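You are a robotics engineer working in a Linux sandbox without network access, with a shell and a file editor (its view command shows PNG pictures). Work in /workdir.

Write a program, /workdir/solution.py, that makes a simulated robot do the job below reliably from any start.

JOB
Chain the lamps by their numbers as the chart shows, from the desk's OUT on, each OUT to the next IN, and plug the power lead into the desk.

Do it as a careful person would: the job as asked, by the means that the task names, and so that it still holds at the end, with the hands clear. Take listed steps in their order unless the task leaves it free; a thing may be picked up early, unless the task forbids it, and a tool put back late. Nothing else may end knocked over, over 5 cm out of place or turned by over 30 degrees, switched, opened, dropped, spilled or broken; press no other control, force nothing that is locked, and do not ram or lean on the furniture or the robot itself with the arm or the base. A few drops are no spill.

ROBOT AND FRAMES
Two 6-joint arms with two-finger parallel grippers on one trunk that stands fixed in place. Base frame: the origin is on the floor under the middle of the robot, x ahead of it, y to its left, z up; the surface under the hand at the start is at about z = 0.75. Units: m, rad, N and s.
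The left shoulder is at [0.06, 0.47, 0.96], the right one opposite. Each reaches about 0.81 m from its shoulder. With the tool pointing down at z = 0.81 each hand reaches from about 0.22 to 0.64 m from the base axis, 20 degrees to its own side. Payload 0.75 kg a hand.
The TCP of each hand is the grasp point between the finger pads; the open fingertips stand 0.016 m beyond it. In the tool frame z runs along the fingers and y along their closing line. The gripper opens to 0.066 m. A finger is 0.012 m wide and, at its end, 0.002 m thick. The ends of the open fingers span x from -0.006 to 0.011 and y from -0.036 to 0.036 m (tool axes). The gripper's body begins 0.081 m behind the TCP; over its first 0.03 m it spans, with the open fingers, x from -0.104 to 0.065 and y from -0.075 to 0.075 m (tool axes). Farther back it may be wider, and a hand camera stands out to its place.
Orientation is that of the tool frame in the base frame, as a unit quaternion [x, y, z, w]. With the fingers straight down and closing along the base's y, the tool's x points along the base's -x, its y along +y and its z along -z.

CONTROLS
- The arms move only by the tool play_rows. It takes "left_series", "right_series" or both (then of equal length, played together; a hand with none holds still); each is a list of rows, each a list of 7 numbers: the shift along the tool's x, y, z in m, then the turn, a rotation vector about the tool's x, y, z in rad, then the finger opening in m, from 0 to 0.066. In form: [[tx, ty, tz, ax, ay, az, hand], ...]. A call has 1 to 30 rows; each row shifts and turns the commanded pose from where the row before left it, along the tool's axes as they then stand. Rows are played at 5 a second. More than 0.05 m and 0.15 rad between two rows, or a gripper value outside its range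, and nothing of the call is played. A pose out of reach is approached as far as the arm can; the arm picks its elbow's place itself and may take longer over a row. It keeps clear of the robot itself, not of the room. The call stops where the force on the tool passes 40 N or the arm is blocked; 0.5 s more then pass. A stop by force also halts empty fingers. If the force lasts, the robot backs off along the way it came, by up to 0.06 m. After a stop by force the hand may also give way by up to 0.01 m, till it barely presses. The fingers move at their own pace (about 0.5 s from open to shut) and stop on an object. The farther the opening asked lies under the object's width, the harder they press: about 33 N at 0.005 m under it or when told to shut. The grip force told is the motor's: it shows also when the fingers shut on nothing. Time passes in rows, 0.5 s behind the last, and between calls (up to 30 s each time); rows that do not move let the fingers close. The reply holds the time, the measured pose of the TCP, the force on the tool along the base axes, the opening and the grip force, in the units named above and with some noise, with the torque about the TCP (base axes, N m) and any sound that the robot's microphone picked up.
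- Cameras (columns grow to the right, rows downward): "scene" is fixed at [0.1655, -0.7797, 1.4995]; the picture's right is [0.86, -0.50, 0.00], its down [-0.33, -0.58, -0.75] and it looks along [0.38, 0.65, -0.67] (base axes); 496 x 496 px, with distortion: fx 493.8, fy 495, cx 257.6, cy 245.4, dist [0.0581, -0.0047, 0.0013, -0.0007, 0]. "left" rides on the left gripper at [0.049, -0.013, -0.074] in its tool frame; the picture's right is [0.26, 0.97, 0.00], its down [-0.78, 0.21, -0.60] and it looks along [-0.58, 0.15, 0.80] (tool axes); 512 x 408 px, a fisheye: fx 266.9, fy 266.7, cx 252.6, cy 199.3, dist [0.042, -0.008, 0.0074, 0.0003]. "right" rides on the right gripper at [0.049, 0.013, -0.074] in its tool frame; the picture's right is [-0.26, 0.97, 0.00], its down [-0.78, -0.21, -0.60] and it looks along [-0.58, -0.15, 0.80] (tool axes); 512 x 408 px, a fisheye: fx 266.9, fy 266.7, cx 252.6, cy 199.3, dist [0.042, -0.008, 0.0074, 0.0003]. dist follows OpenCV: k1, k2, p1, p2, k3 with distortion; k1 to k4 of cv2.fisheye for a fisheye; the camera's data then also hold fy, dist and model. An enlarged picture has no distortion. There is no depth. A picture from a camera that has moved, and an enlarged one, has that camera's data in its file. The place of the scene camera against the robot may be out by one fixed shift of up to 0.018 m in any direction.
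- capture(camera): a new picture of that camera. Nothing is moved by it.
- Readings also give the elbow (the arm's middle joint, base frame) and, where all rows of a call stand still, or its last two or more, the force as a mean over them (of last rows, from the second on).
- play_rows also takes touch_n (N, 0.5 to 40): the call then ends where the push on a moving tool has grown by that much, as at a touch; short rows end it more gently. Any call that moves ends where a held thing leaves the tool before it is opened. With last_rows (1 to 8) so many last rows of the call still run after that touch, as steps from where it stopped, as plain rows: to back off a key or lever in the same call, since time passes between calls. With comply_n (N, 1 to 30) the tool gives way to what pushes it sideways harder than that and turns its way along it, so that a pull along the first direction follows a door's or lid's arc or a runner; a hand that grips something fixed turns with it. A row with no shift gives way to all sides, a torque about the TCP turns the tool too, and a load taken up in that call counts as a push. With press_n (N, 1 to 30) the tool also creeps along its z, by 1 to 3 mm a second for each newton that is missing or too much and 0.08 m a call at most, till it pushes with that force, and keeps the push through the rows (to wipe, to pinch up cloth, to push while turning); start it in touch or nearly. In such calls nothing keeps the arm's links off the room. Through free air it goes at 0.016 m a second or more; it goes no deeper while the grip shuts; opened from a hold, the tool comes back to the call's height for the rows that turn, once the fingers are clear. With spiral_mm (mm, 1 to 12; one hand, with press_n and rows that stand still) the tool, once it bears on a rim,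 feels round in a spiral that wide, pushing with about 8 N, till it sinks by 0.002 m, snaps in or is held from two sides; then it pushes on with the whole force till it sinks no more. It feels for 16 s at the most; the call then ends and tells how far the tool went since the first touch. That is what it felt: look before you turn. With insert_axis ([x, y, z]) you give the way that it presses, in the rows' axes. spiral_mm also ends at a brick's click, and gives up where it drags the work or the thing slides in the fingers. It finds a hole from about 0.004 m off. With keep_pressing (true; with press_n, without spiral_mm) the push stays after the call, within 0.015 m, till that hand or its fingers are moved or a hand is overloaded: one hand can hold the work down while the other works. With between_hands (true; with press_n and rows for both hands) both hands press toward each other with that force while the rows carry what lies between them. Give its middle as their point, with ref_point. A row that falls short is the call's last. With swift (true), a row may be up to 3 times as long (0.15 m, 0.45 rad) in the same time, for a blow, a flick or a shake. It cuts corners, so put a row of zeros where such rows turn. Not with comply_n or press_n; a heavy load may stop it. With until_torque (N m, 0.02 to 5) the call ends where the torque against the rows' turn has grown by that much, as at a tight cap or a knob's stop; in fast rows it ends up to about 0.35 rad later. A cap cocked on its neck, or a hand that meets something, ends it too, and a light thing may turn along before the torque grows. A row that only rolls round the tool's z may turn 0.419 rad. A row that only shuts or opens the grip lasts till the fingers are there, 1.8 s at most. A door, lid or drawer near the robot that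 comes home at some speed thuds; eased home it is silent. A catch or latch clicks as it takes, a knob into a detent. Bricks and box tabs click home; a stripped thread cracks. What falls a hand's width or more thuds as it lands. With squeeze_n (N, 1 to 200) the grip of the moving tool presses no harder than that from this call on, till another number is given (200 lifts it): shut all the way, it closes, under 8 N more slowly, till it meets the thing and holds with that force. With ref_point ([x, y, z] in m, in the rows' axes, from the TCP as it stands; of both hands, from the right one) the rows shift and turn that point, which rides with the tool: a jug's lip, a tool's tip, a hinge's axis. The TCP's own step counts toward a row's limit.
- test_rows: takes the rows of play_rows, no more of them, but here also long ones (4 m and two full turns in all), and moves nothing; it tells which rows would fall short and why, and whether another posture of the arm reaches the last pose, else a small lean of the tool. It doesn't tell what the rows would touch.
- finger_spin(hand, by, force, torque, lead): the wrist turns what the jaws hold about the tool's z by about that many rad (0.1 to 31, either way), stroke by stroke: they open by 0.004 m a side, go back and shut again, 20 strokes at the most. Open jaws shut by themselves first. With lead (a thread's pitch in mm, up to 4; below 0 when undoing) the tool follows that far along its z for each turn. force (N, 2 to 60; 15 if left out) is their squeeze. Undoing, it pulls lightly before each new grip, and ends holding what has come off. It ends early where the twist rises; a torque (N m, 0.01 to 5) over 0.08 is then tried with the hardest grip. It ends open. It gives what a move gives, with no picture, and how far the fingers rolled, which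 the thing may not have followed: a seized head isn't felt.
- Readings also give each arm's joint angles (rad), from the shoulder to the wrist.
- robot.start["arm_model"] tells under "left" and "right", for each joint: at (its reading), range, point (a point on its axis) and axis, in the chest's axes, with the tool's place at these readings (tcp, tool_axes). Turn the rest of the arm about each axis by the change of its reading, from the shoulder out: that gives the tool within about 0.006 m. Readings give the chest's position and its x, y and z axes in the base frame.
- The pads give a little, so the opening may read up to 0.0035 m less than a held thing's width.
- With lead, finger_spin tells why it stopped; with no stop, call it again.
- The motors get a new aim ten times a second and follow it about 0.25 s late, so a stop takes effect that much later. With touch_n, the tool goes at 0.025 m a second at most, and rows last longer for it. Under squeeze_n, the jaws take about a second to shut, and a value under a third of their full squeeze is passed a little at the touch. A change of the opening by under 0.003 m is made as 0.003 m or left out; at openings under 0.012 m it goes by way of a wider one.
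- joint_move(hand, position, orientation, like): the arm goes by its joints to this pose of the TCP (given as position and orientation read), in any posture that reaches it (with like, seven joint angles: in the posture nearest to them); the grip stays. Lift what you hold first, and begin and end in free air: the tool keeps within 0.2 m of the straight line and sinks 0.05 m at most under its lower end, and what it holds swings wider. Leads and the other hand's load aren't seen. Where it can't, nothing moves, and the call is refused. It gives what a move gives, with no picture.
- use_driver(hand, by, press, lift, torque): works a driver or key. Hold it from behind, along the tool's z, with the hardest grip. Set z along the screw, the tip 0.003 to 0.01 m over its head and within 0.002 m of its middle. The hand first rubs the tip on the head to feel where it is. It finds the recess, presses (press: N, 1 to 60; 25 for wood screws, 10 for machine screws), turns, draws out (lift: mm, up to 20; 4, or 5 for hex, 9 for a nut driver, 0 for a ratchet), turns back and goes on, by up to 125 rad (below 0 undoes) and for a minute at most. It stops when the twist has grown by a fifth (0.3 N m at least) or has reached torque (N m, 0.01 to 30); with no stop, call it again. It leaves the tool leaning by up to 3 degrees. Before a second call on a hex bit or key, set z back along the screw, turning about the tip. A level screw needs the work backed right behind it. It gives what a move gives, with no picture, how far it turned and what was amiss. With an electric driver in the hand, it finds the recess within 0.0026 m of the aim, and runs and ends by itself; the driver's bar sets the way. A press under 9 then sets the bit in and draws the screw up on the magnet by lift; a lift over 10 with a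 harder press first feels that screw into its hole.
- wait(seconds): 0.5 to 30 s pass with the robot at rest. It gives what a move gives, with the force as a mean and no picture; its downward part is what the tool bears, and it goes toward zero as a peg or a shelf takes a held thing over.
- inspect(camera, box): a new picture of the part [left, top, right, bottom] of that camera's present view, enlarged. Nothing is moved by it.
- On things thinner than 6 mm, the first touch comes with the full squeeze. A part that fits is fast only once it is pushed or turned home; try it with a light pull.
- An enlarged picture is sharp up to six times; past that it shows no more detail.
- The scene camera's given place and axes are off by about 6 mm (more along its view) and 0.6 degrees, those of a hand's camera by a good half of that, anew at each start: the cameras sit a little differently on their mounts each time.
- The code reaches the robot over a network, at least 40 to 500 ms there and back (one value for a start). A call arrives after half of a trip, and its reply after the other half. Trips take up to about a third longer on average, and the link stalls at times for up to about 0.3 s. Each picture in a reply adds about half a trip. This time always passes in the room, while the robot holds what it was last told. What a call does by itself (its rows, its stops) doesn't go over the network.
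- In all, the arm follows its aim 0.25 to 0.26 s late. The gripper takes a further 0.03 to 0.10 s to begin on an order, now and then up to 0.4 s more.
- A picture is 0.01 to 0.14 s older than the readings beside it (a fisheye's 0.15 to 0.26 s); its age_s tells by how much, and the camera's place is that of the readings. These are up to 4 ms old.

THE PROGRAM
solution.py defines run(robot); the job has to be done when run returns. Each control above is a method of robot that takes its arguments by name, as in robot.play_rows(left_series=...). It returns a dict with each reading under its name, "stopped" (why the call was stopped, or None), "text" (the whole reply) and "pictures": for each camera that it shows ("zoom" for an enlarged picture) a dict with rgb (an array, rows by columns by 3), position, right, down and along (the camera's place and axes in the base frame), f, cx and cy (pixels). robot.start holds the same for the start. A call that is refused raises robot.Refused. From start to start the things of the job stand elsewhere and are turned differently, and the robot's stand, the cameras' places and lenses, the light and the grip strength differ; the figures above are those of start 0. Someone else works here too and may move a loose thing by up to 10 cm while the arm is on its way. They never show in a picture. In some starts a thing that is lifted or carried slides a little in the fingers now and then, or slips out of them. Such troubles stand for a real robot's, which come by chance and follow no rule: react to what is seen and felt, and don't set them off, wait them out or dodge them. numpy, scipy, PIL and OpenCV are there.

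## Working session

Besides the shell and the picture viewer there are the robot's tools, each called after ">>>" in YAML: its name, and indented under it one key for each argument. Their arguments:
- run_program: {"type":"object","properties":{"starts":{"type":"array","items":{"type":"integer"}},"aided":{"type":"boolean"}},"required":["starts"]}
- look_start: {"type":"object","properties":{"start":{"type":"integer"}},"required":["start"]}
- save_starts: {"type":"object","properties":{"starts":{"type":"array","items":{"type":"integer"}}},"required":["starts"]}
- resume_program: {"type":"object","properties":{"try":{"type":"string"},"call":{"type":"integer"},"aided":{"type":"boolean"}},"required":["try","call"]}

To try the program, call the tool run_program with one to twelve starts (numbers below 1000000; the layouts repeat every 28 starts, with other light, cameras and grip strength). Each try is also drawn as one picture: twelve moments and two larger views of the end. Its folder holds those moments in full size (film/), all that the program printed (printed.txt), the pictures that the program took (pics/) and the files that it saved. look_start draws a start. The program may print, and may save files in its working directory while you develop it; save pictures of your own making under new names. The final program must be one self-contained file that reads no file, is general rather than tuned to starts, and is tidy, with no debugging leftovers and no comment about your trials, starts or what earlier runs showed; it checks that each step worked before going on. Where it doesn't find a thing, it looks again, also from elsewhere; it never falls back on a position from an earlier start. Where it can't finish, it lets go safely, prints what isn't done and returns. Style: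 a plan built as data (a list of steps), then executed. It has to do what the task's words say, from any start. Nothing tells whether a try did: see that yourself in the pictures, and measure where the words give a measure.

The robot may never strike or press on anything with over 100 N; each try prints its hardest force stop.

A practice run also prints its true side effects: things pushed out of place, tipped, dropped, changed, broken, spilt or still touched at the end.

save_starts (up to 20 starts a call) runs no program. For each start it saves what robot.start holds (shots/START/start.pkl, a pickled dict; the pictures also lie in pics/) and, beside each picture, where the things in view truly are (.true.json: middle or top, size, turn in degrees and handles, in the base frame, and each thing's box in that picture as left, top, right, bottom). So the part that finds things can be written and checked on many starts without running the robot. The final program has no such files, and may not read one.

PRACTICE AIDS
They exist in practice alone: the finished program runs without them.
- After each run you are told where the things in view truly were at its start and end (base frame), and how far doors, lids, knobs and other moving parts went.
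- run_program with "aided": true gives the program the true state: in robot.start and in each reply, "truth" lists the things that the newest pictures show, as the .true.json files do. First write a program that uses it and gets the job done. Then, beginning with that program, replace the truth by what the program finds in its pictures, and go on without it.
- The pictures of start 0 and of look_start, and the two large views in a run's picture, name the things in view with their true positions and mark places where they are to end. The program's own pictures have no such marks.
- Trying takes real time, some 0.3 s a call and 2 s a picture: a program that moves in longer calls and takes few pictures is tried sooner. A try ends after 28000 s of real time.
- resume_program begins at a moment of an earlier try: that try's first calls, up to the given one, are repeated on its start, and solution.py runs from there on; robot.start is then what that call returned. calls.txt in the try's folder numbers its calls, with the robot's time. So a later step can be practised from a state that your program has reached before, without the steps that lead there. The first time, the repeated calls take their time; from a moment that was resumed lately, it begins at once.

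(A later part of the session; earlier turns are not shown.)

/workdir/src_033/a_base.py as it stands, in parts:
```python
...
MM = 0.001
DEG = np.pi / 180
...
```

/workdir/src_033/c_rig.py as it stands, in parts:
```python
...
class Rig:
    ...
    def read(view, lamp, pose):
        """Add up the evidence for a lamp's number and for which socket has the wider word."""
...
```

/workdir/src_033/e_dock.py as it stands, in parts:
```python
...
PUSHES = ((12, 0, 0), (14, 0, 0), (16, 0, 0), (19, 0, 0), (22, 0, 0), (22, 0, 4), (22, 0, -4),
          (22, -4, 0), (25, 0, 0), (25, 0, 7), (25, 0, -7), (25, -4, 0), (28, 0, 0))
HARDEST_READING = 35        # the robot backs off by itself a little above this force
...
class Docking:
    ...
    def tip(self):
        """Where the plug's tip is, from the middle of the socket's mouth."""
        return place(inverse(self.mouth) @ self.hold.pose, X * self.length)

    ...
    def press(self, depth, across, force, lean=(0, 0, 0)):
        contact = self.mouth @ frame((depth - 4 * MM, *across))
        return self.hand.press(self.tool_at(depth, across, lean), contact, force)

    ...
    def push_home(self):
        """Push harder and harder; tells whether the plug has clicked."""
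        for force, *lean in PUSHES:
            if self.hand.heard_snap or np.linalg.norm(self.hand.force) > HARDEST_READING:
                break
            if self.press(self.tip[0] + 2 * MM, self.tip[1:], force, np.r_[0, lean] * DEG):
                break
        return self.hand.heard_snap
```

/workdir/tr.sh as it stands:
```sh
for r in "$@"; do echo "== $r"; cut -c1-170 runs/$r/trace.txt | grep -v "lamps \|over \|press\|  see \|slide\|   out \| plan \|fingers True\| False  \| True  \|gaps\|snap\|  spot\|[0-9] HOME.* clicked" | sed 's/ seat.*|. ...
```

```bash
cd /workdir && grep -n -i "push\|press\|HOME" runs/033_start1000/trace.txt | sed -n 1,200p | cut -c1-220
```

```text
55:  85   110   press 5 [ 1.8  0.3 -0.8] F [-13.3   7.5   3.7] lag [13.1  9.8  1.8] 
57:  87   112   press 8 [3.9 0.3 0.6] F [-15.7   6.2   2. ] lag [19.2 15.4  3. ] 
58:  88   112   press 10 [4.4 0.1 0.6] F [-13.4   2.1  -0.4] lag [25.1 20.3  4.2] 
59:  89   114   press 12 [ 6.1 -0.1  0.6] F [-20.    7.2   2.5] lag [28.2 24.4  5.6] 
61:  90   114   press 14 [9.  0.4 0.9] F [-17.6   5.1  -0.3] lag [31.2 28.   6.6] 
63:  95   120 HOME the desk's OUT clicked unit  502.6  187.0  750.0 |   0.0   0.0  -0.0
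71: 116   146   press 5 [1.5 0.2 0.7] F [-9.3  3.7  2.7] lag [17.4 13.1  1.7] 
73: 118   148   press 8 [4.3 0.3 0.7] F [-14.7   7.1   1.8] lag [25.2 20.5  4.3] 
74: 119   149   press 10 [5.8 1.1 0.3] F [-16.6   6.1   2.1] lag [32.2 25.7  5.9] 
75: 120   150   press 12 [6.7 1.  0.5] F [-14.3  -0.4   1.9] lag [38.3 32.3  6.7] 
76: 121   151   press 14 [7.  0.9 0.4] F [-22.4   8.7   2.9] lag [44.8 37.8  8.3] 
78: 122   152   press 16 [10.5  1.4  0.6] F [-20.    3.9   0.4] lag [47.2 42.6  9.5] 
80: 127   158 HOME lamp 1's IN clicked unit  501.5   48.0  750.0 |   0.0   0.0  -0.8
87: 148   183   press 5 [-3.6 -3.2 -1.1] F [-13.2   8.6   3.3] lag [24.2 17.1  3.5] 
89: 150   184   press 8 [-4.8 -3.6 -0. ] F [-12.    5.8   2.5] lag [30.9 22.3  4.2] 
90: 151   185   press 10 [-4.7 -3.7 -0. ] F [-15.6   4.3   2.5] lag [38.1 28.7  5.6] 
91: 152   188   press -3 [-20.2 -13.   -3.1] F [  5.5 -10.   -5. ] lag [-0.2 -2.6 13.4] 
97: 167   202   press 5 [-4.  -0.9  0.9] F [-21.4  17.3   9.9] lag [26.6 16.9 -0.5] 
99: 169   204   press 8 [-4.6 -0.9  1.6] F [-18.    8.8   8.4] lag [33.5 24.4  2.8] 
100: 170   204   press 10 [-4.6 -0.9  1.4] F [-20.1   9.8   7.9] lag [40.3 30.7  3.9] 
101: 171   208   press -3 [-17.5  -9.1  -1.5] F [ 4.9 -7.4 -4.1] lag [-0.5 -2.2 11.4] 
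104: 180   216   press 5 [-0.5 -0.1  0.6] F [-10.    7.    0.4] lag [22.4 15.2  2.3] 
106: 182   218   press 8 [ 2.3 -0.8  2.3] F [-16.1  11.8   0.5] lag [30.2 23.6  4.6] 
107: 183   219   press 10 [ 3.1 -0.7  2.1] F [-21.8  13.4   2.4] lag [38.9 30.4  5.6] 
108: 184   220   press 12 [ 3.2 -0.7  2. ] F [-20.8   9.5   2.3] lag [46.5 36.6  6.8] 
109: 185   221   press 14 [ 3.4 -0.6  2. ] F [-21.    7.    2.7] lag [53.2 42.9  8.1] 
110: 186   222   press 16 [ 3.9 -0.7  2.1] F [-28.8  14.8   3.7] lag [55.3 43.4 10.3] 
111: 187   222   press 19 [ 4.4 -0.8  2.1] F [-24.9   9.6   4.1] lag [57.  41.1 14.3] 
113: 188   223   press 22 [ 8.  -0.6  2.5] F [-22.6  11.1  -1.5] lag [56.2 39.2 18. ] 
115: 193   229 HOME lamp 1's OUT clicked unit  502.0   47.2  750.0 |   0.0   0.0  -0.1
126: 221   263   press 5 [ 1.8 -0.2  0. ] F [-8.8 -1.8  3.4] lag [ 12.7 -10.1   1.6] 
128: 223   265   press 8 [1.7 0.3 0.7] F [-12.4  -2.7   1.6] lag [ 19.2 -15.6   3.8] 
129: 224   266   press 10 [4.6 0.3 0.7] F [-14.   -1.    0.3] lag [ 21.2 -19.2   4.9] 
130: 225   267   press 12 [6.  0.4 0.5] F [-17.5  -4.    1.2] lag [ 26.5 -23.2   6.4] 
131: 226   268   press 14 [7.1 0.6 0.5] F [-21.9  -4.5   3.4] lag [ 30.4 -27.2   7.4] 
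133: 227   269   press 16 [11.4  0.1  0.5] F [-16.2   0.6  -0.3] lag [ 31.1 -30.3   8.9] 
135: 232   273 HOME lamp 2's IN clicked unit  501.9 -208.0  750.0 |   0.0   0.0   0.1
149: 270   320   press 5 [ 1.9 -0.1  0.3] F [-8.1 -2.4  2.8] lag [10.3 -8.4  2.2] 
151: 272   322   press 8 [4.5 0.1 0.6] F [-13.5  -2.4  -0.8] lag [ 13.8 -12.5   4.7] 
152: 273   323   press 10 [5.8 0.2 0.4] F [-17.8  -4.3   3.4] lag [ 18.4 -15.3   6.1] 
153: 274   324   press 12 [6.2 0.2 0.4] F [-20.1  -4.8   2.8] lag [ 22.3 -18.1   7.2] 
154: 275   325   press 14 [6.6 0.1 0.2] F [-21.8  -3.7   3.5] lag [ 25.1 -20.8   8.5] 
155: 276   325   press 16 [6.8 0.1 0.2] F [-24.5  -3.6   3.7] lag [ 28.2 -23.6   9.8] 
156: 277   326   press 19 [8.9 0.  0.4] F [-20.4  -1.   -1.2] lag [ 30.7 -27.6  11.8] 
158: 278   327   press 22 [10.6 -0.1  0.4] F [-23.9   0.4  -1.3] lag [ 35.4 -32.1  14.3] 
160: 283   332 HOME lamp 2's OUT clicked unit  502.0 -208.2  750.0 |   0.0   0.0  -0.3
166: 304   359   press 5 [1.3 0.  0.2] F [-11.9  -7.9   2.1] lag [ 17.5 -13.7   1.3] 
168: 306   361   press 8 [ 5.2 -0.1  0.3] F [-15.3  -7.6   1.9] lag [ 24.8 -22.    3.8] 
169: 307   362   press 10 [ 6.1 -0.2  0.3] F [-15.3  -5.4   2.1] lag [ 34.  -27.8   4.9] 
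170: 308   363   press 12 [7.1 0.3 0.4] F [-20.6  -9.2   2.2] lag [ 40.  -34.4   6.1] 
171: 309   364   press 14 [7.4 0.2 0.4] F [-15.5   0.3   1.3] lag [ 47.  -40.    7.5] 
172: 310   365   press 16 [8.2 0.1 0.3] F [-23.3  -7.3   1.8] lag [ 52.6 -45.9   8.9] 
174: 311   366   press 19 [12.2 -1.   0.4] F [-21.   -4.8   0.5] lag [ 51.5 -43.2  12.3] 
176: 316   371 HOME lamp 3's IN clicked unit  502.1  -80.3  750.0 |   0.0   0.0   0.1
186: 345   406   press 5 [2.4 0.5 0.6] F [-12.4  -7.    3.2] lag [ 14.8 -12.1   0.3] 
188: 347   408   press 8 [ 6.6 -0.2 -3.4] F [-4.   6.4  3.9] lag [ 20.4 -18.5   5.1] 
189: 348   409   press 10 [ 6.7 -0.3 -3.5] F [-14.2  -1.7   7.9] lag [ 29.5 -23.4   4.2] 
190: 349   410   press 12 [ 6.9 -0.3 -3.5] F [-17.1  -1.8   6.6] lag [ 34.5 -28.2   5.5] 
191: 350   411   press 14 [ 7.  -0.3 -3.5] F [-20.5  -4.3   6.4] lag [ 39.5 -32.9   6.8] 
192: 351   412   press 16 [ 7.1 -0.4 -3.6] F [-28.3  -9.6   5.2] lag [ 44.3 -37.6   8.1] 
193: 352   413   press 19 [ 7.3 -0.5 -3.4] F [-29.   -6.7   6.1] lag [ 51.5 -45.    9.8] 
194: 353   413   press 22 [ 7.5 -0.5 -3.4] F [-33.3 -11.6   3.7] lag [ 54.3 -44.3  13.2] 
199: 371   433   press 12 [6.7 1.2 1.3] F [-26.2 -12.7   3.3] lag [ 37.1 -29.    9.2] 
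200: 372   434   press 14 [6.8 1.3 1.3] F [-28.6 -11.9   3.3] lag [ 42.8 -34.2  10. ] 
201: 373   435   press 16 [7.  1.3 1.3] F [-30.1 -10.3   3.3] lag [ 47.8 -39.2  11.2] 
202: 374   436   press 19 [7.1 1.5 1. ] F [-34.6 -11.2   2.6] lag [ 55.3 -47.4  13.4] 
203: 377   440 NOT HOME lamp 3's OUT NO CLICK unit  503.0  -80.7  750.0 |   0.0   0.0  -0.3
208: 392   455   press 12 [7.3 0.6 1.5] F [-19.9  -6.3  -0.2] lag [ 36.3 -30.8   6.5] 
209: 393   456   press 14 [7.5 0.8 1.5] F [-22.6  -6.5   3.4] lag [ 41.5 -36.    7.4] 
210: 394   457   press 16 [7.7 0.8 1.4] F [-26.8  -8.4   3.6] lag [ 46.6 -41.2   8.7] 
211: 395   458   press 19 [7.9 1.  1.5] F [-31.4  -7.4   3. ] lag [ 54.  -49.4  10.5] 
212: 396   459   press 22 [8.4 1.3 1.5] F [-34.8 -11.6   2.5] lag [ 54.4 -44.9  14.1] 
213: 399   464 NOT HOME lamp 3's OUT NO CLICK unit  502.8  -80.8  750.0 |   0.0   0.0  -0.3
218: 414   479   press 12 [7.2 0.4 1.4] F [-20.9  -6.3   1.6] lag [ 35.7 -30.8   6.2] 
219: 415   480   press 14 [7.3 0.4 1.4] F [-21.7  -4.6   3.9] lag [ 41.3 -36.    7.4] 
220: 416   481   press 16 [7.8 0.5 1.1] F [-19.3  -0.6   4.2] lag [ 46.  -41.3   9. ] 
222: 417   482   press 19 [11.5  0.1  1.1] F [-22.4  -1.5   1.5] lag [ 50.2 -48.5  10.7] 
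223: 420   486 HOME lamp 3's OUT clicked unit  502.7  -80.9  750.0 |   0.0   0.0  -0.3
232: 445   514   press 5 [ 1.  -0.5 -0.2] F [-9.1 -2.   2.1] lag [ 9.8 -6.9  1.7] 
234: 447   516   press 8 [ 2.1 -0.1  0.2] F [-12.   -1.2  -0.5] lag [ 13.2 -10.1   3.4] 
235: 448   517   press 10 [ 2.7 -0.1  0. ] F [-12.4   0.    0.3] lag [ 16.  -11.5   5.1] 
236: 449   518   press 12 [ 6.6 -0.1  0.8] F [-12.8  -0.2  -2. ] lag [ 15.1 -13.2   5.5] 
237: 450   519   press 14 [ 7.2 -0.1 -0. ] F [-17.3  -1.3   0.4] lag [ 20.6 -15.2   8.5] 
238: 451   519   press 16 [ 8.3  0.  -0.2] F [-23.6  -1.9   1.5] lag [ 22.3 -17.2   9.2] 
240: 452   520   press 19 [11.8 -0.5  0.2] F [-17.6   0.2   0.2] lag [ 23.4 -19.4  10.8] 
242: 457   525 HOME lamp 4's IN clicked unit  501.2 -335.7  750.0 |   0.0   0.0   0.1
251: 484   556   press 5 [ 2.6  0.1 -0.5] F [-6.1 -0.3  1.2] lag [ 9.4 -5.9  3.4] 
253: 486   558   press 8 [ 5.   0.  -0.4] F [-11.9  -1.6  -0.8] lag [12.7 -7.4  5.1] 
254: 487   559   press 10 [ 6.3  0.  -0.6] F [-14.9  -1.7   3.2] lag [15.8 -8.3  6.4] 
255: 488   560   press 12 [ 7.7  0.2 -0.8] F [-21.6  -2.7   3.8] lag [17.6 -9.4  7.8] 
256: 489   561   press 14 [ 8.3  0.1 -0.9] F [-25.3  -3.7   6.2] lag [ 20.4 -10.4   9.2] 
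258: 490   561   press 16 [11.9  0.2 -1.1] F [-21.3  -0.6   1.5] lag [ 19.5 -11.6  10.8] 
260: 495   566 HOME lamp 4's OUT clicked unit  501.8 -335.6  750.0 |   0.0   0.0  -0.2
268: 520   596   press 5 [2.2 0.1 0.1] F [-9.8  0.9  5. ] lag [ 7.2 -7.1  3.7] 
270: 522   598   press 8 [3.2 0.4 0.9] F [-12.9   0.6   1. ] lag [10.5 -8.   6.2] 
271: 523   598   press 10 [4.8 0.9 1.1] F [-18.    0.1   3.2] lag [12.4 -8.5  7. ] 
272: 524   599   press 12 [4.9 0.9 0.9] F [-22.   -0.8   5.1] lag [15.7 -8.6  8.6] 
273: 525   600   press 14 [5.1 0.9 0.9] F [-18.9   0.5   5.6] lag [17.4 -8.9 10. ] 
274: 526   601   press 16 [5.1 0.9 1. ] F [-24.5  -0.3   3.4] lag [19.3 -9.3 11.3] 
275: 527   601   press 19 [5.1 0.9 0.6] F [-26.3  -0.8   3.5] lag [22.1 -9.9 14. ] 
276: 528   602   press 22 [5.4 0.9 0.6] F [-26.1   0.1   4.2] lag [ 24.5 -10.4  15.9] 
277: 529   603   press 22 [6.1 1.2 0.8] F [-23.2   1.2   3.6] lag [ 24.2 -11.6  15.8] WIGGLE [0. 0. 4.]
278: 530   604   press 22 [6.9 0.8 1. ] F [-23.4   0.2   1.3] lag [24.1 -9.6 16. ] WIGGLE [ 0.  0. -4.]
280: 531   605   press 22 [11.9  0.3  0.6] F [-16.8   0.2   9.3] lag [ 19.8 -10.1  16.8] WIGGLE [ 0. -4.  0.]
282: 536   609 HOME lamp 5's IN clicked unit  500.4 -462.4  750.0 |   0.0   0.0  -0.1
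284: 538   611 HOME lamp 5's IN clicked unit  500.4 -462.3  750.0 |   0.0   0.0  -0.1
286: 540   613 HOME lamp 4's OUT clicked unit  501.6 -335.8  750.0 |   0.0   0.0  -0.3
288: 542   615 HOME lamp 4's IN clicked unit  501.5 -335.6  750.0 |   0.0   0.0   0.1
290: 544   617 HOME lamp 3's OUT clicked unit  502.6  -81.0  750.0 |   0.0   0.0  -0.2
292: 546   619 HOME lamp 3's IN clicked unit  502.4  -80.7  750.0 |   0.0   0.0   0.0
294: 548   621 HOME lamp 2's OUT clicked unit  502.3 -208.4  750.0 |   0.0   0.0  -0.4
296: 550   623 HOME lamp 2's IN clicked unit  501.8 -208.2  750.0 |   0.0   0.0   0.1
298: 553   629 HOME lamp 1's OUT clicked unit  502.2   47.0  750.0 |   0.0   0.0  -0.1
300: 555   631 HOME lamp 1's IN clicked unit  502.2   47.3  750.0 |   0.0   0.0  -0.2
302: 557   633 HOME the desk's OUT clicked unit  502.4  186.9  750.0 |   0.0   0.0  -0.1
308: 578   657   press 5 [ 1.2  0.9 -0.8] F [-10.6   3.1  -0.2] lag [11.2  7.5  3.6] 
310: 580   659   press 8 [ 2.1  0.3 -0.1] F [-15.1   4.1   2. ] lag [16.1 12.6  5. ] 
311: 581   659   press 10 [ 3.2  0.4 -0.4] F [-17.3   4.6   0.1] lag [19.1 15.4  6.3] 
312: 582   660   press 12 [ 3.6  0.4 -0.4] F [-16.7   3.   -0.7] lag [23.  18.5  7.5] 
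313: 583   661   press 14 [ 4.3  0.5 -0.1] F [-16.6   0.3  -1. ] lag [25.8 21.5  8.5] 
314: 584   662   press 16 [ 4.6  0.5 -0.1] F [-21.6   3.4   1.2] lag [29.4 24.7 10.2] 
315: 585   663   press 19 [ 4.9  0.5 -0.1] F [-22.6   1.2   1.2] lag [33.8 29.2 12.2] 
317: 586   664   press 22 [8.9 0.8 1.1] F [-23.4   0.2  -4.4] lag [34.9 33.8 13.2] 
319: 591   669 HOME the desk's power socket clicked unit  502.5  187.5  750.0 |   0.0   0.0  -0.2
321: 593   671 HOME the desk's OUT clicked unit  502.4  187.4  750.0 |   0.0   0.0  -0.3
```

```bash
cd /workdir && cat dev.py | head -150; cat build.sh; cat tr2.sh
```

```text
# ================= dev helpers
import pickle as _pk, functools as _ft
np.set_printoptions(suppress=True,linewidth=200,precision=2)
_S=dict(calls=0,clock=0,view=0,depth=0,reply=None)
def keep(tag,**k):
    with open('log.pkl','ab') as f: _pk.dump(dict(tag=tag,call=_S['calls'],clock=_S['clock'],**k),f)
def mm(v): return np.round(np.asarray(v)*1000,1)
def six(v): return '%6.1f %6.1f %6.1f | %5.1f %5.1f %5.1f'%(*(v[:3]*1000),*(v[3:]/DEG))
def p6(T): return six(between(np.eye(4),T))
_print=print
def say(*a):
    with open('trace.txt','a') as f: _print('%4d %5.0f'%(_S['calls'],_S['clock']),*a,file=f)
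def print(*a): say('>>>',*a); _print(*a)
class _Proxy:
    def __init__(s,r): s.r=r; s.start=r.start; s.Refused=r.Refused
    def __getattr__(s,n):
        def f(**k):
            _S['calls']+=1; R=getattr(s.r,n)(**k); _S['clock']=R.get('clock',_S['clock']); _S['reply']=R
            if R.get('stopped') or R.get('heard') or 'out of reach' in R['text']:
                say('   !!',R.get('stopped'),R.get('heard'),[l for l in R['text'].split('\n') if 'out of reach' in l])
            return R
        return f
def _after(owner,name):
    def deco(g):
        f=getattr(owner,name) if owner else globals()[name]
        def w(*a,**k):
            try: r=f(*a,**k)
            except Failure as e: g(e,*a,**k); raise
            g(r,*a,**k); return r
        if owner: setattr(owner,name,w)
        else: globals()[name]=w
    return deco
_play=Hand.play
def _logged(self,rows,**o):
    aim=self.aim; q0=self.joints.copy(); r=_play(self,rows,**o); R=_S['reply']
    keep('call',hand=self.name,aim=self.solve(aim,self.joints),q=self.joints.copy(),q0=q0,F=self.force,T=np.array(R[self.name+'_wrist_torque']),stopped=r,heard=R.get('heard'),n=len(rows),gap=self.gap,pose=self.pose)
    self._lag=aim[:3,3]-self.chain(self.joints)[0][:3,3]
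    return r
Hand.play=_logged
@_after(Hand,'look')
def _(v,h,*a,**k):
    import sys
    f=sys._getframe(2); names=[]
    while f and len(names)<2:
        if f.f_code.co_name not in('w','_o','look','view_from','<listcomp>'): names.append(f.f_code.co_name)
        f=f.f_back
    v.n=_S['calls']; keep('view',hand=h.name,gap=h.gap,who='<'.join(names),**{k:getattr(v,k) for k in('size','focal','centre','fisheye','pose','joints','tool')})
@_after(None,'fit_outline')
def _(fit,v,im,pose,outline,*a,**k):
    keep('fit',n=v.n,pose=fit.pose,cam=v.pose,px=v.project(place(fit.pose,outline(fit.pose)[:,:3])).astype(np.float32),agree=fit.agreeing,vis=fit.visible)
@_after(Hand,'find_fingers')
def _(r,h): say('fingers',r,six(between(h.given_mount,h.mount)))
@_after(Rig,'sight_lamps')
def _(r,g,h,v): say('lamps',r,len(g.lamps),mm(v.tool[:3,3]))
@_after(Job,'survey')
def _(r,j):
    for u in j.rig.units: say(u.is_desk,p6(u.pose),u.digit_scores,u.lettering)
def _pp(p): return '%s(%d,%d,%d,%.2f)'%(p.colour[:3],*mm(p.pose[:2,3]),heading(p.pose)/DEG,p.quality)
@_after(Overview,'plugs')
def _(r,o,c):
    if r: say('   over',' '.join(map(_pp,r)))
@_after(Job,'make_plan')
def _(r,j,l):
    for s in r[:10]: say('plan',s.title,round(float(s.socket.pose[1,3])*1e3),_pp(s.plug))
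@_after(Plug,'follow')
def _(r,p,v,*a,**k):
    keep('follow',n=v.n,pose=p.pose,colour=p.colour,q=p.quality,ok=r)
    if not r: say('   follow failed',p.colour,p6(p.pose),'q %.2f c %.2f'%(p.quality,p.coloured_share(v)))
@_after(Job,'take')
def _(r,j,g,p): _S['take']='%s tilt %.0f skew %.0f along %.0f %s'%(g.hand.name,g.tilt/DEG,g.skew/DEG,g.along/MM,'SNUG'*int(g.snug))+('' if isinstance(r,Failure) else ' CROSSED'*int(r.covered)+' HEMMED'*int(r.hemmed_in))
@_after(Job,'lift')
def _(r,j,h): say('pick',_S['take'],_pp(h.plug),'gap',mm(h.hand.gap),r if isinstance(r,Failure) else 'seat '+six(between(inverse(h.grasp.pose),h.seat))+' COVERED'*int(h.covered))
@_after(Job,'put_down')
def _(r,j,h,s): say('put down',p6(s))
@_after(Job,'in_the_way')
def _(r,j,s,o):
    if r: say('IN THE WAY',s.title,_pp(r.plug),'of',r.title,'by %.0f'%(1e3*s.hindrance(r,r.plug.lying)))
@_after(Job,'docking_grasp')
def _(r,j,p,s,a):
    if not r: say('STAGING',_pp(p),'for',mm(s.pose[:2,3]))
@_after(Job,'free_spot')
def _(r,j,*a): say('   spot',p6(r[0]),'ease %.2f'%r[1])
@_after(Plug,'search_slid')
def _(r,p,*a): say('   slid search, q was %.2f'%p.quality,six(between(p.pose,r)))
@_after(Hold,'best_fit')
def _(r,h,*a): _S['q']=r.quality; _S['tipless']=r.tipless; (r.tipless and say('   TIPLESS'))
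_obs=Docking.observe
def _o(d,*a,**k):
    t0=d.tip; s0=d.hold.seat; r=_obs(d,*a,**k)
    say('  see',r,'kin',mm(t0),'vis',mm(d.tip),'seat',six(between(s0,d.hold.seat)),'q %.2f'%_S.get('q',0)); keep('see',kin=t0,vis=d.tip,seat=d.hold.seat,mouth=d.mouth,ok=r,colour=d.hold.plug.colour,hand=d.hand.name); return r
Docking.observe=_o
@_after(Docking,'press')
def _(r,d,dep,ac,f,lean=None):
    if f>2 or f<0: say('  press',f,mm(d.tip),'F',d.hand.force,'lag',mm(d.hand._lag),'' if lean is None or not np.any(lean) else 'WIGGLE %s'%(np.array(lean)/DEG))
@_after(Plug,'standing_out')
def _(r,p,v,m): say('   out %.1f'%(r*1e3),six(between(m,p.pose)))
@_after(Rig,'note_gaps')
def _(r,g): say('gaps',[(round(u.pose[0,3]*1e3),round(u.pose[1,3]*1e3),round(float(heading(u.pose)/DEG),1),bool(u.backed)) for u in sorted(g.units,key=lambda u:-u.pose[1,3])])
@_after(Job,'slide_back')
def _(r,j,s): say('SLID',p6(s.unit.pose),s.unit.backed)
@_after(Hand,'press')
def _(r,h,pose,c,f):
    import sys
    if sys._getframe(2).f_code.co_name=='slide_back': say('  slide',f,six(between(pose,h.pose)),mm(h.pose[:3,3]),'F',h.force)
@_after(Job,'is_home')
def _(r,j,s): say('HOME' if r==True else 'NOT HOME',s.title,'clicked' if s.socket.clicked else 'NO CLICK','unit',p6(s.socket.unit.pose))
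_run=run
def run(robot): _run(_Proxy(robot))
@_after(Job,'make_way')
def _(r,j,s,t,a):
    if r: say('MADE WAY for',s.title,mm(t[:2]),r)
@_after(Job,'find_unit')
def _(r,j,s): say('FIND UNIT',p6(s.unit.pose),'backed',s.unit.backed,'doubted',s.unit.doubted)
cd /workdir; cat src/*.py dev.py ${1:-exp.py} > solution.py; python3 -m pyflakes solution.py 2>/dev/null; python3 -c "import solution"; date
sh tr.sh "$@" | grep -v "pick \(left\|right\) tilt [0-9]* skew [-0-9]* along -17 \(SNUG \)\?\(CROSSED \)\?[a-z]*([-0-9,]*\(0.[89][0-9]\|1.00\)) gap 1[56]\.[0-9]$" | grep -v "SLID.*True\|slid search" | cut -c1-220
```

```bash
cd /workdir && python3 - <<'E'
p='src/e_dock.py'
s=open(p).read()
old=s[s.index('        for force, *lean in PUSHES:\n'):]
new='''        most = np.inf
        for wanted, *lean in PUSHES:
            force = min(wanted, most)
            if self.hand.heard_snap:
                break
            if self.press(self.tip[0] + 2 * MM, self.tip[1:], force, np.r_[0, lean] * DEG):
                break
            if np.linalg.norm(self.hand.force) > HARDEST_READING:
                most = max(force - 3, PUSHES[0][0])
        return self.hand.heard_snap
'''
s=s.replace(old,new)
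open(p,'w').write(s)
E
tail -16 src/e_dock.py; sh build.sh; cp -r src src_034
```

```text
                return
            self.press(self.tip[0] - 4 * MM, self.tip[1:], -3)
        raise Failure("the plug doesn't go into the socket")

    def push_home(self):
        """Push harder and harder; tells whether the plug has clicked."""
        most = np.inf
        for wanted, *lean in PUSHES:
            force = min(wanted, most)
            if self.hand.heard_snap:
                break
            if self.press(self.tip[0] + 2 * MM, self.tip[1:], force, np.r_[0, lean] * DEG):
                break
            if np.linalg.norm(self.hand.force) > HARDEST_READING:
                most = max(force - 3, PUSHES[0][0])
        return self.hand.heard_snap
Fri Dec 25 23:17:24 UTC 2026
```

>>> run_program:
  starts: [1000,1501,1502,1503,1504,1505,1506,1507,1508,1509,1510,1511]

```text
start 1000: the program ran to its end; ended at 599 s after 524 calls; force stops 0; side effects: none; picture: runs/034_start1000/film.png
truly, at the start (base frame, m): yellow lead middle [0.307, 0.14, 0.753]; yellow plug middle [0.414, 0.132, 0.757], turned -110.0 degrees; yellow plug middle [0.395, 0.079, 0.757], turned -110.0 degrees; red lead middle [0.304, -0.055, 0.753]; red plug middle [0.395, 0.001, 0.757], turned -76.0 degrees; red plug middle [0.411, -0.053, 0.757], turned -74.0 degrees; white lead middle [0.299, -0.101, 0.756]; white plug middle [0.399, -0.14, 0.758], turned -128.0 degrees; white plug middle [0.364, -0.185, 0.757], turned -125.0 degrees; blue lead middle [0.36, -0.318, 0.753]; blue plug middle [0.427, -0.234, 0.757], turned -54.0 degrees; blue plug middle [0.46, -0.279, 0.757], turned -54.0 degrees; orange lead middle [0.236, -0.444, 0.752]; orange plug middle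 [0.323, -0.383, 0.757], turned -71.0 degrees; orange plug middle [0.342, -0.435, 0.757], turned -70.0 degrees; power lead middle [0.396, 0.296, 0.755]
truly, at the end (base frame, m): yellow lead middle [0.394, 0.118, 0.762]; yellow plug middle [0.496, 0.155, 0.774], turned -90.0 degrees; yellow plug middle [0.496, 0.078, 0.774], turned -90.0 degrees; red lead middle [0.405, -0.078, 0.762]; red plug middle [0.496, 0.022, 0.774], turned -88.0 degrees; red plug middle [0.496, -0.178, 0.774], turned -91.0 degrees; white lead middle [0.402, -0.142, 0.762]; white plug middle [0.496, -0.051, 0.774], turned -90.0 degrees; blue lead middle [0.405, -0.206, 0.764]; blue plug middle [0.496, -0.306, 0.774], turned -91.0 degrees; orange lead middle [0.394, -0.397, 0.763]; orange plug middle [0.496, -0.362, 0.774], turned -91.0 degrees; orange plug middle [0.496, -0.434, 0.774], turned -91.0 degrees; power lead middle [0.416, 0.286, 0.759]; black plug middle [0.495, 0.225, 0.774], turned -90.0 degrees; number five lamp middle [0.558, -0.462, 0.824], turned -90.0 degrees

start 1501: the program ran to its end; ended at 633 s after 500 calls; force stops 0; side effects: none; picture: runs/034_start1501/film.png
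truly, at the start (base frame, m): yellow lead middle [0.367, 0.136, 0.753]; yellow plug middle [0.47, 0.166, 0.757], turned -89.0 degrees; yellow plug middle [0.471, 0.11, 0.757], turned -89.0 degrees; red lead middle [0.339, -0.063, 0.753]; red plug middle [0.414, 0.014, 0.757], turned -59.0 degrees; red plug middle [0.442, -0.034, 0.757], turned -59.0 degrees; white lead middle [0.353, -0.193, 0.753]; white plug middle [0.439, -0.13, 0.757], turned -69.0 degrees; white plug middle [0.459, -0.183, 0.757], turned -69.0 degrees; blue lead middle [0.366, -0.324, 0.753]; blue plug middle [0.45, -0.255, 0.757], turned -66.0 degrees; blue plug middle [0.471, -0.307, 0.757], turned -65.0 degrees; orange lead middle [0.301, -0.413, 0.753]; orange plug middle [0.403, -0.397, 0.757], turned -94.0 degrees; orange plug middle [0.405, -0.432, 0.757], turned -89.0 degrees; power lead middle [0.448, 0.306, 0.755]
truly, at the end (base frame, m): yellow lead middle [0.444, 0.124, 0.762]; yellow plug middle [0.546, 0.166, 0.774], turned -90.0 degrees; yellow plug middle [0.546, 0.078, 0.774], turned -90.0 degrees; red lead middle [0.455, -0.076, 0.762]; red plug middle [0.546, 0.022, 0.774], turned -90.0 degrees; red plug middle [0.546, -0.177, 0.774], turned -93.0 degrees; white lead middle [0.453, -0.143, 0.763]; white plug middle [0.546, -0.051, 0.774], turned -89.0 degrees; white plug middle [0.546, -0.234, 0.774], turned -91.0 degrees; blue lead middle [0.455, -0.205, 0.765]; blue plug middle [0.546, -0.107, 0.774], turned -90.0 degrees; blue plug middle [0.546, -0.306, 0.774], turned -91.0 degrees; orange lead middle [0.444, -0.404, 0.763]; orange plug middle [0.546, -0.362, 0.774], turned -91.0 degrees; orange plug middle [0.547, -0.448, 0.774], turned -91.0 degrees; power lead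 middle [0.466, 0.283, 0.758]

start 1502: the program ran to its end; ended at 757 s after 509 calls; force stops 0; side effects: none; picture: runs/034_start1502/film.png
truly, at the start (base frame, m): yellow lead middle [0.336, 0.122, 0.753]; yellow plug middle [0.438, 0.154, 0.757], turned -87.0 degrees; yellow plug middle [0.441, 0.098, 0.757], turned -87.0 degrees; red lead middle [0.301, -0.035, 0.753]; red plug middle [0.375, 0.041, 0.757], turned -60.0 degrees; red plug middle [0.405, -0.007, 0.757], turned -59.0 degrees; white lead middle [0.283, -0.081, 0.755]; white plug middle [0.389, -0.069, 0.758], turned -97.0 degrees; white plug middle [0.381, -0.126, 0.757], turned -101.0 degrees; blue lead middle [0.28, -0.226, 0.753]; blue plug middle [0.382, -0.192, 0.757], turned -87.0 degrees; blue plug middle [0.385, -0.248, 0.757], turned -87.0 degrees; orange lead middle [0.308, -0.425, 0.753]; orange plug middle [0.392, -0.359, 0.757], turned -67.0 degrees; orange plug middle [0.414, -0.41, 0.757], turned -67.0 degrees; power lead middle [0.385, 0.357, 0.755]
truly, at the end (base frame, m): yellow lead middle [0.394, 0.168, 0.762]; yellow plug middle [0.496, 0.205, 0.774], turned -90.0 degrees; yellow plug middle [0.496, 0.129, 0.774], turned -90.0 degrees; red lead middle [0.405, -0.027, 0.762]; red plug middle [0.496, 0.073, 0.774], turned -89.0 degrees; red plug middle [0.496, -0.127, 0.774], turned -91.0 degrees; white lead middle [0.402, -0.093, 0.762]; white plug middle [0.496, -0.001, 0.774], turned -89.0 degrees; white plug middle [0.496, -0.183, 0.774], turned -91.0 degrees; blue lead middle [0.405, -0.155, 0.764]; blue plug middle [0.496, -0.057, 0.774], turned -90.0 degrees; blue plug middle [0.496, -0.256, 0.774], turned -91.0 degrees; orange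 lead middle [0.394, -0.346, 0.762]; orange plug middle [0.496, -0.312, 0.774], turned -90.0 degrees; orange plug middle [0.496, -0.383, 0.774], turned -91.0 degrees; power lead middle [0.416, 0.334, 0.759]
lamp 3's IN: the white plug has turned in the fingers

start 1503: the program ran to its end; ended at 704 s after 500 calls; force stops 0; side effects: none; picture: runs/034_start1503/film.png
truly, at the start (base frame, m): yellow lead middle [0.353, 0.08, 0.753]; yellow plug middle [0.431, 0.153, 0.757], turned -62.0 degrees; yellow plug middle [0.458, 0.103, 0.757], turned -62.0 degrees; red lead middle [0.363, -0.027, 0.753]; red plug middle [0.464, 0.009, 0.757], turned -86.0 degrees; red plug middle [0.468, -0.047, 0.757], turned -86.0 degrees; white lead middle [0.41, -0.149, 0.753]; white plug middle [0.511, -0.116, 0.757], turned -87.0 degrees; white plug middle [0.514, -0.172, 0.757], turned -87.0 degrees; blue lead middle [0.331, -0.249, 0.753]; blue plug middle [0.433, -0.214, 0.757], turned -86.0 degrees; blue plug middle [0.436, -0.27, 0.757], turned -86.0 degrees; orange lead middle [0.325, -0.429, 0.753]; orange plug middle [0.41, -0.363, 0.757], turned -67.0 degrees; orange plug middle [0.431, -0.414, 0.757], turned -67.0 degrees; power lead middle [0.445, 0.281, 0.755]
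truly, at the end (base frame, m): yellow lead middle [0.444, 0.118, 0.762]; yellow plug middle [0.546, 0.156, 0.774], turned -90.0 degrees; yellow plug middle [0.546, 0.078, 0.774], turned -90.0 degrees; red lead middle [0.455, -0.077, 0.764]; red plug middle [0.546, 0.022, 0.774], turned -89.0 degrees; red plug middle [0.546, -0.178, 0.774], turned -91.0 degrees; white lead middle [0.453, -0.144, 0.762]; white plug middle [0.546, -0.051, 0.774], turned -89.0 degrees; white plug middle [0.546, -0.234, 0.774], turned -92.0 degrees; blue lead middle [0.455, -0.205, 0.766]; blue plug middle [0.546, -0.107, 0.774], turned -89.0 degrees; blue plug middle [0.546, -0.306, 0.774], turned -91.0 degrees; orange lead middle [0.443, -0.397, 0.762]; orange plug middle [0.546, -0.362, 0.774], turned -90.0 degrees; orange plug middle [0.545, -0.435, 0.774], turned -91.0 degrees; power lead middle [0.466, 0.286, 0.759]

start 1504: the program ran to its end; ended at 674 s after 510 calls; force stops 0; side effects: none; picture: runs/034_start1504/film.png
truly, at the start (base frame, m): yellow lead middle [0.307, 0.14, 0.753]; yellow plug middle [0.414, 0.132, 0.757], turned -110.0 degrees; yellow plug middle [0.395, 0.079, 0.757], turned -110.0 degrees; red lead middle [0.304, -0.055, 0.753]; red plug middle [0.395, 0.001, 0.757], turned -76.0 degrees; red plug middle [0.411, -0.053, 0.757], turned -74.0 degrees; white lead middle [0.299, -0.101, 0.756]; white plug middle [0.399, -0.14, 0.758], turned -128.0 degrees; white plug middle [0.364, -0.185, 0.757], turned -125.0 degrees; blue lead middle [0.36, -0.318, 0.753]; blue plug middle [0.427, -0.234, 0.757], turned -54.0 degrees; blue plug middle [0.46, -0.279, 0.757], turned -54.0 degrees; orange lead middle [0.236, -0.444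, 0.752]; orange plug middle [0.323, -0.383, 0.757], turned -71.0 degrees; orange plug middle [0.342, -0.435, 0.757], turned -70.0 degrees; power lead middle [0.396, 0.296, 0.755]
truly, at the end (base frame, m): yellow lead middle [0.394, 0.119, 0.762]; yellow plug middle [0.496, 0.155, 0.774], turned -90.0 degrees; yellow plug middle [0.496, 0.078, 0.774], turned -90.0 degrees; red lead middle [0.406, -0.077, 0.762]; red plug middle [0.496, 0.022, 0.774], turned -89.0 degrees; red plug middle [0.496, -0.178, 0.774], turned -92.0 degrees; white lead middle [0.403, -0.143, 0.762]; white plug middle [0.496, -0.051, 0.774], turned -90.0 degrees; white plug middle [0.496, -0.234, 0.773], turned -91.0 degrees; blue lead middle [0.405, -0.206, 0.764]; blue plug middle [0.496, -0.107, 0.774], turned -88.0 degrees; blue plug middle [0.496, -0.306, 0.774], turned -91.0 degrees; orange lead middle [0.394, -0.397, 0.762]; orange plug middle [0.496, -0.362, 0.774], turned -90.0 degrees; orange plug middle [0.496, -0.434, 0.774], turned -90.0 degrees; power lead middle [0.416, 0.286, 0.759]

start 1505: the program ran to its end; ended at 609 s after 506 calls; force stops 0; side effects: none; picture: runs/034_start1505/film.png
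truly, at the start (base frame, m): yellow lead middle [0.323, 0.077, 0.753]; yellow plug middle [0.43, 0.08, 0.757], turned -104.0 degrees; yellow plug middle [0.417, 0.025, 0.757], turned -104.0 degrees; red lead middle [0.29, -0.062, 0.753]; red plug middle [0.396, -0.043, 0.757], turned -95.0 degrees; red plug middle [0.391, -0.099, 0.757], turned -95.0 degrees; white lead middle [0.339, -0.228, 0.755]; white plug middle [0.414, -0.152, 0.757], turned -59.0 degrees; white plug middle [0.442, -0.2, 0.757], turned -59.0 degrees; blue lead middle [0.294, -0.259, 0.754]; blue plug middle [0.397, -0.288, 0.758], turned -121.0 degrees; blue plug middle [0.369, -0.338, 0.757], turned -121.0 degrees; orange lead middle [0.24, -0.404, 0.752]; orange plug middle [0.347, -0.394, 0.757], turned -100.0 degrees; orange plug middle [0.337, -0.449, 0.757], turned -100.0 degrees; power lead middle [0.404, 0.223, 0.755]
truly, at the end (base frame, m): yellow lead middle [0.394, 0.068, 0.762]; yellow plug middle [0.496, 0.106, 0.774], turned -90.0 degrees; yellow plug middle [0.496, 0.028, 0.774], turned -90.0 degrees; red lead middle [0.406, -0.127, 0.763]; red plug middle [0.496, -0.028, 0.774], turned -90.0 degrees; red plug middle [0.496, -0.228, 0.774], turned -91.0 degrees; white lead middle [0.403, -0.194, 0.763]; white plug middle [0.496, -0.101, 0.774], turned -90.0 degrees; white plug middle [0.496, -0.284, 0.774], turned -90.0 degrees; blue lead middle [0.406, -0.254, 0.763]; blue plug middle [0.496, -0.157, 0.774], turned -90.0 degrees; blue plug middle [0.496, -0.356, 0.774], turned -91.0 degrees; orange lead middle [0.394, -0.45, 0.763]; orange plug middle [0.496, -0.412, 0.774], turned -90.0 degrees; orange plug middle [0.496, -0.487, 0.774], turned -88.0 degrees; power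 lead middle [0.416, 0.237, 0.759]

start 1506: the program ran to its end; ended at 669 s after 502 calls; force stops 0; side effects: none; picture: runs/034_start1506/film.png
truly, at the start (base frame, m): yellow lead middle [0.385, 0.016, 0.753]; yellow plug middle [0.478, 0.069, 0.757], turned -76.0 degrees; yellow plug middle [0.492, 0.014, 0.757], turned -76.0 degrees; red lead middle [0.351, -0.091, 0.753]; red plug middle [0.458, -0.1, 0.757], turned -110.0 degrees; red plug middle [0.439, -0.153, 0.757], turned -110.0 degrees; white lead middle [0.353, -0.253, 0.753]; white plug middle [0.458, -0.236, 0.757], turned -96.0 degrees; white plug middle [0.453, -0.292, 0.757], turned -96.0 degrees; blue lead middle [0.392, -0.4, 0.753]; blue plug middle [0.487, -0.348, 0.757], turned -76.0 degrees; blue plug middle [0.5, -0.403, 0.757], turned -76.0 degrees; orange lead middle [0.348, -0.558, 0.753]; orange plug middle [0.436, -0.497, 0.757], turned -70.0 degrees; orange plug middle [0.455, -0.549, 0.757], turned -70.0 degrees; power lead middle [0.443, 0.204, 0.755]
truly, at the end (base frame, m): yellow lead middle [0.444, 0.016, 0.762]; yellow plug middle [0.546, 0.055, 0.774], turned -90.0 degrees; yellow plug middle [0.546, -0.022, 0.774], turned -90.0 degrees; red lead middle [0.456, -0.177, 0.762]; red plug middle [0.546, -0.079, 0.774], turned -89.0 degrees; red plug middle [0.546, -0.278, 0.774], turned -92.0 degrees; white lead middle [0.453, -0.243, 0.763]; white plug middle [0.546, -0.151, 0.774], turned -90.0 degrees; white plug middle [0.546, -0.334, 0.774], turned -91.0 degrees; blue lead middle [0.455, -0.305, 0.764]; blue plug middle [0.546, -0.207, 0.774], turned -90.0 degrees; blue plug middle [0.546, -0.406, 0.774], turned -91.0 degrees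; orange lead middle [0.444, -0.5, 0.762]; orange plug middle [0.546, -0.462, 0.774], turned -92.0 degrees; orange plug middle [0.546, -0.544, 0.773], turned -90.0 degrees; power lead middle [0.467, 0.178, 0.759]

start 1507: the program ran to its end; ended at 731 s after 484 calls; force stops 0; side effects: none; picture: runs/034_start1507/film.png
truly, at the start (base frame, m): yellow lead middle [0.277, 0.09, 0.753]; yellow plug middle [0.361, 0.157, 0.757], turned -67.0 degrees; yellow plug middle [0.383, 0.106, 0.757], turned -67.0 degrees; red lead middle [0.257, -0.044, 0.753]; red plug middle [0.323, 0.041, 0.757], turned -53.0 degrees; red plug middle [0.357, -0.004, 0.757], turned -53.0 degrees; white lead middle [0.268, -0.201, 0.753]; white plug middle [0.35, -0.132, 0.757], turned -65.0 degrees; white plug middle [0.374, -0.183, 0.757], turned -65.0 degrees; blue lead middle [0.25, -0.301, 0.753]; blue plug middle [0.336, -0.236, 0.757], turned -68.0 degrees; blue plug middle [0.357, -0.288, 0.757], turned -68.0 degrees; orange lead middle [0.287, -0.453, 0.753]; orange plug middle [0.388, -0.419, 0.757], turned -87.0 degrees; orange plug middle [0.391, -0.475, 0.757], turned -87.0 degrees; power lead middle [0.337, 0.313, 0.755]
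truly, at the end (base frame, m): yellow lead middle [0.344, 0.118, 0.762]; yellow plug middle [0.446, 0.155, 0.774], turned -90.0 degrees; yellow plug middle [0.446, 0.078, 0.774], turned -90.0 degrees; red lead middle [0.356, -0.078, 0.762]; red plug middle [0.446, 0.022, 0.774], turned -89.0 degrees; red plug middle [0.446, -0.179, 0.774], turned -91.0 degrees; white lead middle [0.353, -0.143, 0.763]; white plug middle [0.446, -0.051, 0.774], turned -90.0 degrees; white plug middle [0.446, -0.235, 0.774], turned -91.0 degrees; blue lead middle [0.355, -0.205, 0.764]; blue plug middle [0.446, -0.107, 0.774], turned -90.0 degrees; blue plug middle [0.446, -0.306, 0.774], turned -91.0 degrees; orange lead middle [0.343, -0.399, 0.762]; orange plug middle [0.445, -0.362, 0.774], turned -90.0 degrees; orange plug middle [0.445, -0.435, 0.774], turned -88.0 degrees; power lead middle [0.367, 0.278, 0.759]

start 1508: the program ran to its end; ended at 655 s after 507 calls; force stops 0; side effects: none; picture: runs/034_start1508/film.png
truly, at the start (base frame, m): yellow lead middle [0.355, 0.23, 0.753]; yellow plug middle [0.462, 0.232, 0.757], turned -104.0 degrees; yellow plug middle [0.448, 0.177, 0.757], turned -104.0 degrees; red lead middle [0.246, 0.072, 0.753]; red plug middle [0.334, 0.134, 0.757], turned -70.0 degrees; red plug middle [0.353, 0.081, 0.757], turned -70.0 degrees; white lead middle [0.3, -0.077, 0.753]; white plug middle [0.368, 0.005, 0.757], turned -55.0 degrees; white plug middle [0.401, -0.041, 0.757], turned -55.0 degrees; blue lead middle [0.328, -0.198, 0.753]; blue plug middle [0.433, -0.177, 0.757], turned -94.0 degrees; blue plug middle [0.429, -0.233, 0.757], turned -94.0 degrees; orange lead middle [0.263, -0.365,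 0.753]; orange plug middle [0.337, -0.287, 0.757], turned -59.0 degrees; orange plug middle [0.366, -0.335, 0.757], turned -59.0 degrees; power lead middle [0.397, 0.397, 0.755]
truly, at the end (base frame, m): yellow lead middle [0.394, 0.218, 0.762]; yellow plug middle [0.496, 0.256, 0.774], turned -90.0 degrees; yellow plug middle [0.496, 0.179, 0.774], turned -90.0 degrees; red lead middle [0.406, 0.022, 0.762]; red plug middle [0.496, 0.122, 0.774], turned -88.0 degrees; red plug middle [0.496, -0.078, 0.774], turned -91.0 degrees; white lead middle [0.402, -0.044, 0.762]; white plug middle [0.496, 0.049, 0.774], turned -88.0 degrees; white plug middle [0.496, -0.134, 0.774], turned -91.0 degrees; blue lead middle [0.405, -0.106, 0.764]; orange lead middle [0.394, -0.297, 0.761]; orange plug middle [0.496, -0.262, 0.774], turned -90.0 degrees; orange plug middle [0.496, -0.334, 0.774], turned -90.0 degrees; power lead middle [0.416, 0.385, 0.759]; black plug middle [0.494, 0.326, 0.774], turned -90.0 degrees; number five lamp middle [0.558, -0.362, 0.824], turned -90.0 degrees

start 1509: the program ran to its end; ended at 625 s after 488 calls; force stops 0; side effects: none; picture: runs/034_start1509/film.png
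truly, at the start (base frame, m): yellow lead middle [0.331, 0.048, 0.753]; yellow plug middle [0.438, 0.057, 0.757], turned -100.0 degrees; yellow plug middle [0.428, 0.002, 0.757], turned -100.0 degrees; red lead middle [0.317, -0.103, 0.753]; red plug middle [0.414, -0.058, 0.757], turned -80.0 degrees; red plug middle [0.424, -0.113, 0.757], turned -80.0 degrees; white lead middle [0.317, -0.275, 0.755]; white plug middle [0.388, -0.196, 0.758], turned -58.0 degrees; white plug middle [0.42, -0.244, 0.758], turned -57.0 degrees; blue lead middle [0.324, -0.268, 0.755]; blue plug middle [0.426, -0.303, 0.758], turned -123.0 degrees; blue plug middle [0.396, -0.348, 0.758], turned -125.0 degrees; orange lead middle [0.3, -0.442, 0.753]; orange plug middle [0.407, -0.447, 0.757], turned -108.0 degrees; orange plug middle [0.39, -0.5, 0.757], turned -108.0 degrees; power lead middle [0.397, 0.247, 0.755]
truly, at the end (base frame, m): yellow lead middle [0.394, 0.068, 0.762]; yellow plug middle [0.496, 0.105, 0.774], turned -90.0 degrees; yellow plug middle [0.496, 0.028, 0.774], turned -90.0 degrees; red lead middle [0.406, -0.128, 0.762]; red plug middle [0.496, -0.028, 0.774], turned -89.0 degrees; red plug middle [0.496, -0.228, 0.774], turned -91.0 degrees; white lead middle [0.403, -0.194, 0.762]; white plug middle [0.496, -0.101, 0.774], turned -88.0 degrees; white plug middle [0.496, -0.284, 0.774], turned -91.0 degrees; blue lead middle [0.405, -0.256, 0.764]; blue plug middle [0.496, -0.157, 0.774], turned -88.0 degrees; blue plug middle [0.496, -0.356, 0.774], turned -91.0 degrees; orange lead middle [0.392, -0.448, 0.762]; orange plug middle [0.496, -0.412, 0.774], turned -90.0 degrees; orange plug middle [0.494, -0.486, 0.774], turned -90.0 degrees; power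 lead middle [0.416, 0.235, 0.759]

start 1510: the program ran to its end; ended at 660 s after 498 calls; force stops 0; side effects: none; picture: runs/034_start1510/film.png
truly, at the start (base frame, m): yellow lead middle [0.344, 0.07, 0.753]; yellow plug middle [0.445, 0.107, 0.757], turned -85.0 degrees; yellow plug middle [0.45, 0.051, 0.757], turned -85.0 degrees; red lead middle [0.327, -0.069, 0.753]; red plug middle [0.412, -0.003, 0.757], turned -67.0 degrees; red plug middle [0.434, -0.054, 0.757], turned -67.0 degrees; white lead middle [0.374, -0.194, 0.753]; white plug middle [0.456, -0.126, 0.757], turned -65.0 degrees; white plug middle [0.48, -0.176, 0.757], turned -65.0 degrees; blue lead middle [0.319, -0.328, 0.753]; blue plug middle [0.399, -0.256, 0.757], turned -63.0 degrees; blue plug middle [0.425, -0.306, 0.757], turned -63.0 degrees; orange lead middle [0.324, -0.451, 0.753]; orange plug middle [0.429, -0.428, 0.757], turned -93.0 degrees; orange plug middle [0.426, -0.484, 0.757], turned -93.0 degrees; power lead middle [0.451, 0.249, 0.755]
truly, at the end (base frame, m): yellow lead middle [0.444, 0.069, 0.762]; yellow plug middle [0.546, 0.112, 0.774], turned -90.0 degrees; yellow plug middle [0.546, 0.028, 0.774], turned -90.0 degrees; red lead middle [0.455, -0.127, 0.764]; red plug middle [0.546, -0.029, 0.774], turned -89.0 degrees; red plug middle [0.546, -0.228, 0.774], turned -92.0 degrees; white lead middle [0.452, -0.195, 0.762]; white plug middle [0.546, -0.101, 0.774], turned -87.0 degrees; white plug middle [0.546, -0.283, 0.774], turned -93.0 degrees; blue lead middle [0.455, -0.256, 0.765]; blue plug middle [0.546, -0.157, 0.774], turned -88.0 degrees; blue plug middle [0.546, -0.356, 0.774], turned -91.0 degrees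; orange lead middle [0.444, -0.45, 0.762]; orange plug middle [0.546, -0.412, 0.774], turned -90.0 degrees; orange plug middle [0.547, -0.489, 0.774], turned -90.0 degrees; power lead middle [0.466, 0.232, 0.759]

start 1511: the program ran to its end; ended at 576 s after 466 calls; force stops 0; side effects: none; picture: runs/034_start1511/film.png
truly, at the start (base frame, m): yellow lead middle [0.317, 0.199, 0.753]; yellow plug middle [0.424, 0.194, 0.757], turned -108.0 degrees; yellow plug middle [0.407, 0.141, 0.757], turned -108.0 degrees; red lead middle [0.312, 0.018, 0.753]; red plug middle [0.417, 0.037, 0.757], turned -95.0 degrees; red plug middle [0.413, -0.018, 0.757], turned -95.0 degrees; white lead middle [0.243, -0.146, 0.752]; white plug middle [0.308, -0.062, 0.757], turned -53.0 degrees; white plug middle [0.342, -0.106, 0.757], turned -53.0 degrees; blue lead middle [0.3, -0.251, 0.753]; blue plug middle [0.381, -0.181, 0.757], turned -64.0 degrees; blue plug middle [0.406, -0.231, 0.757], turned -64.0 degrees; orange lead middle [0.306, -0.403, 0.753]; orange plug middle [0.392, -0.339, 0.757], turned -68.0 degrees; orange plug middle [0.412, -0.391, 0.757], turned -68.0 degrees; power lead middle [0.396, 0.335, 0.755]
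truly, at the end (base frame, m): yellow lead middle [0.394, 0.168, 0.762]; yellow plug middle [0.496, 0.206, 0.774], turned -90.0 degrees; yellow plug middle [0.496, 0.128, 0.774], turned -90.0 degrees; red lead middle [0.405, -0.027, 0.762]; red plug middle [0.496, 0.072, 0.774], turned -89.0 degrees; red plug middle [0.496, -0.128, 0.774], turned -92.0 degrees; white lead middle [0.403, -0.093, 0.762]; white plug middle [0.496, -0.001, 0.774], turned -89.0 degrees; white plug middle [0.496, -0.184, 0.774], turned -92.0 degrees; blue lead middle [0.405, -0.156, 0.765]; blue plug middle [0.496, -0.057, 0.774], turned -89.0 degrees; blue plug middle [0.496, -0.256, 0.774], turned -91.0 degrees; orange lead middle [0.394, -0.348, 0.762]; orange plug middle [0.496, -0.312, 0.774], turned -89.0 degrees; orange plug middle [0.496, -0.384, 0.774], turned -89.0 degrees; power lead middle [0.416, 0.337, 0.76]
```

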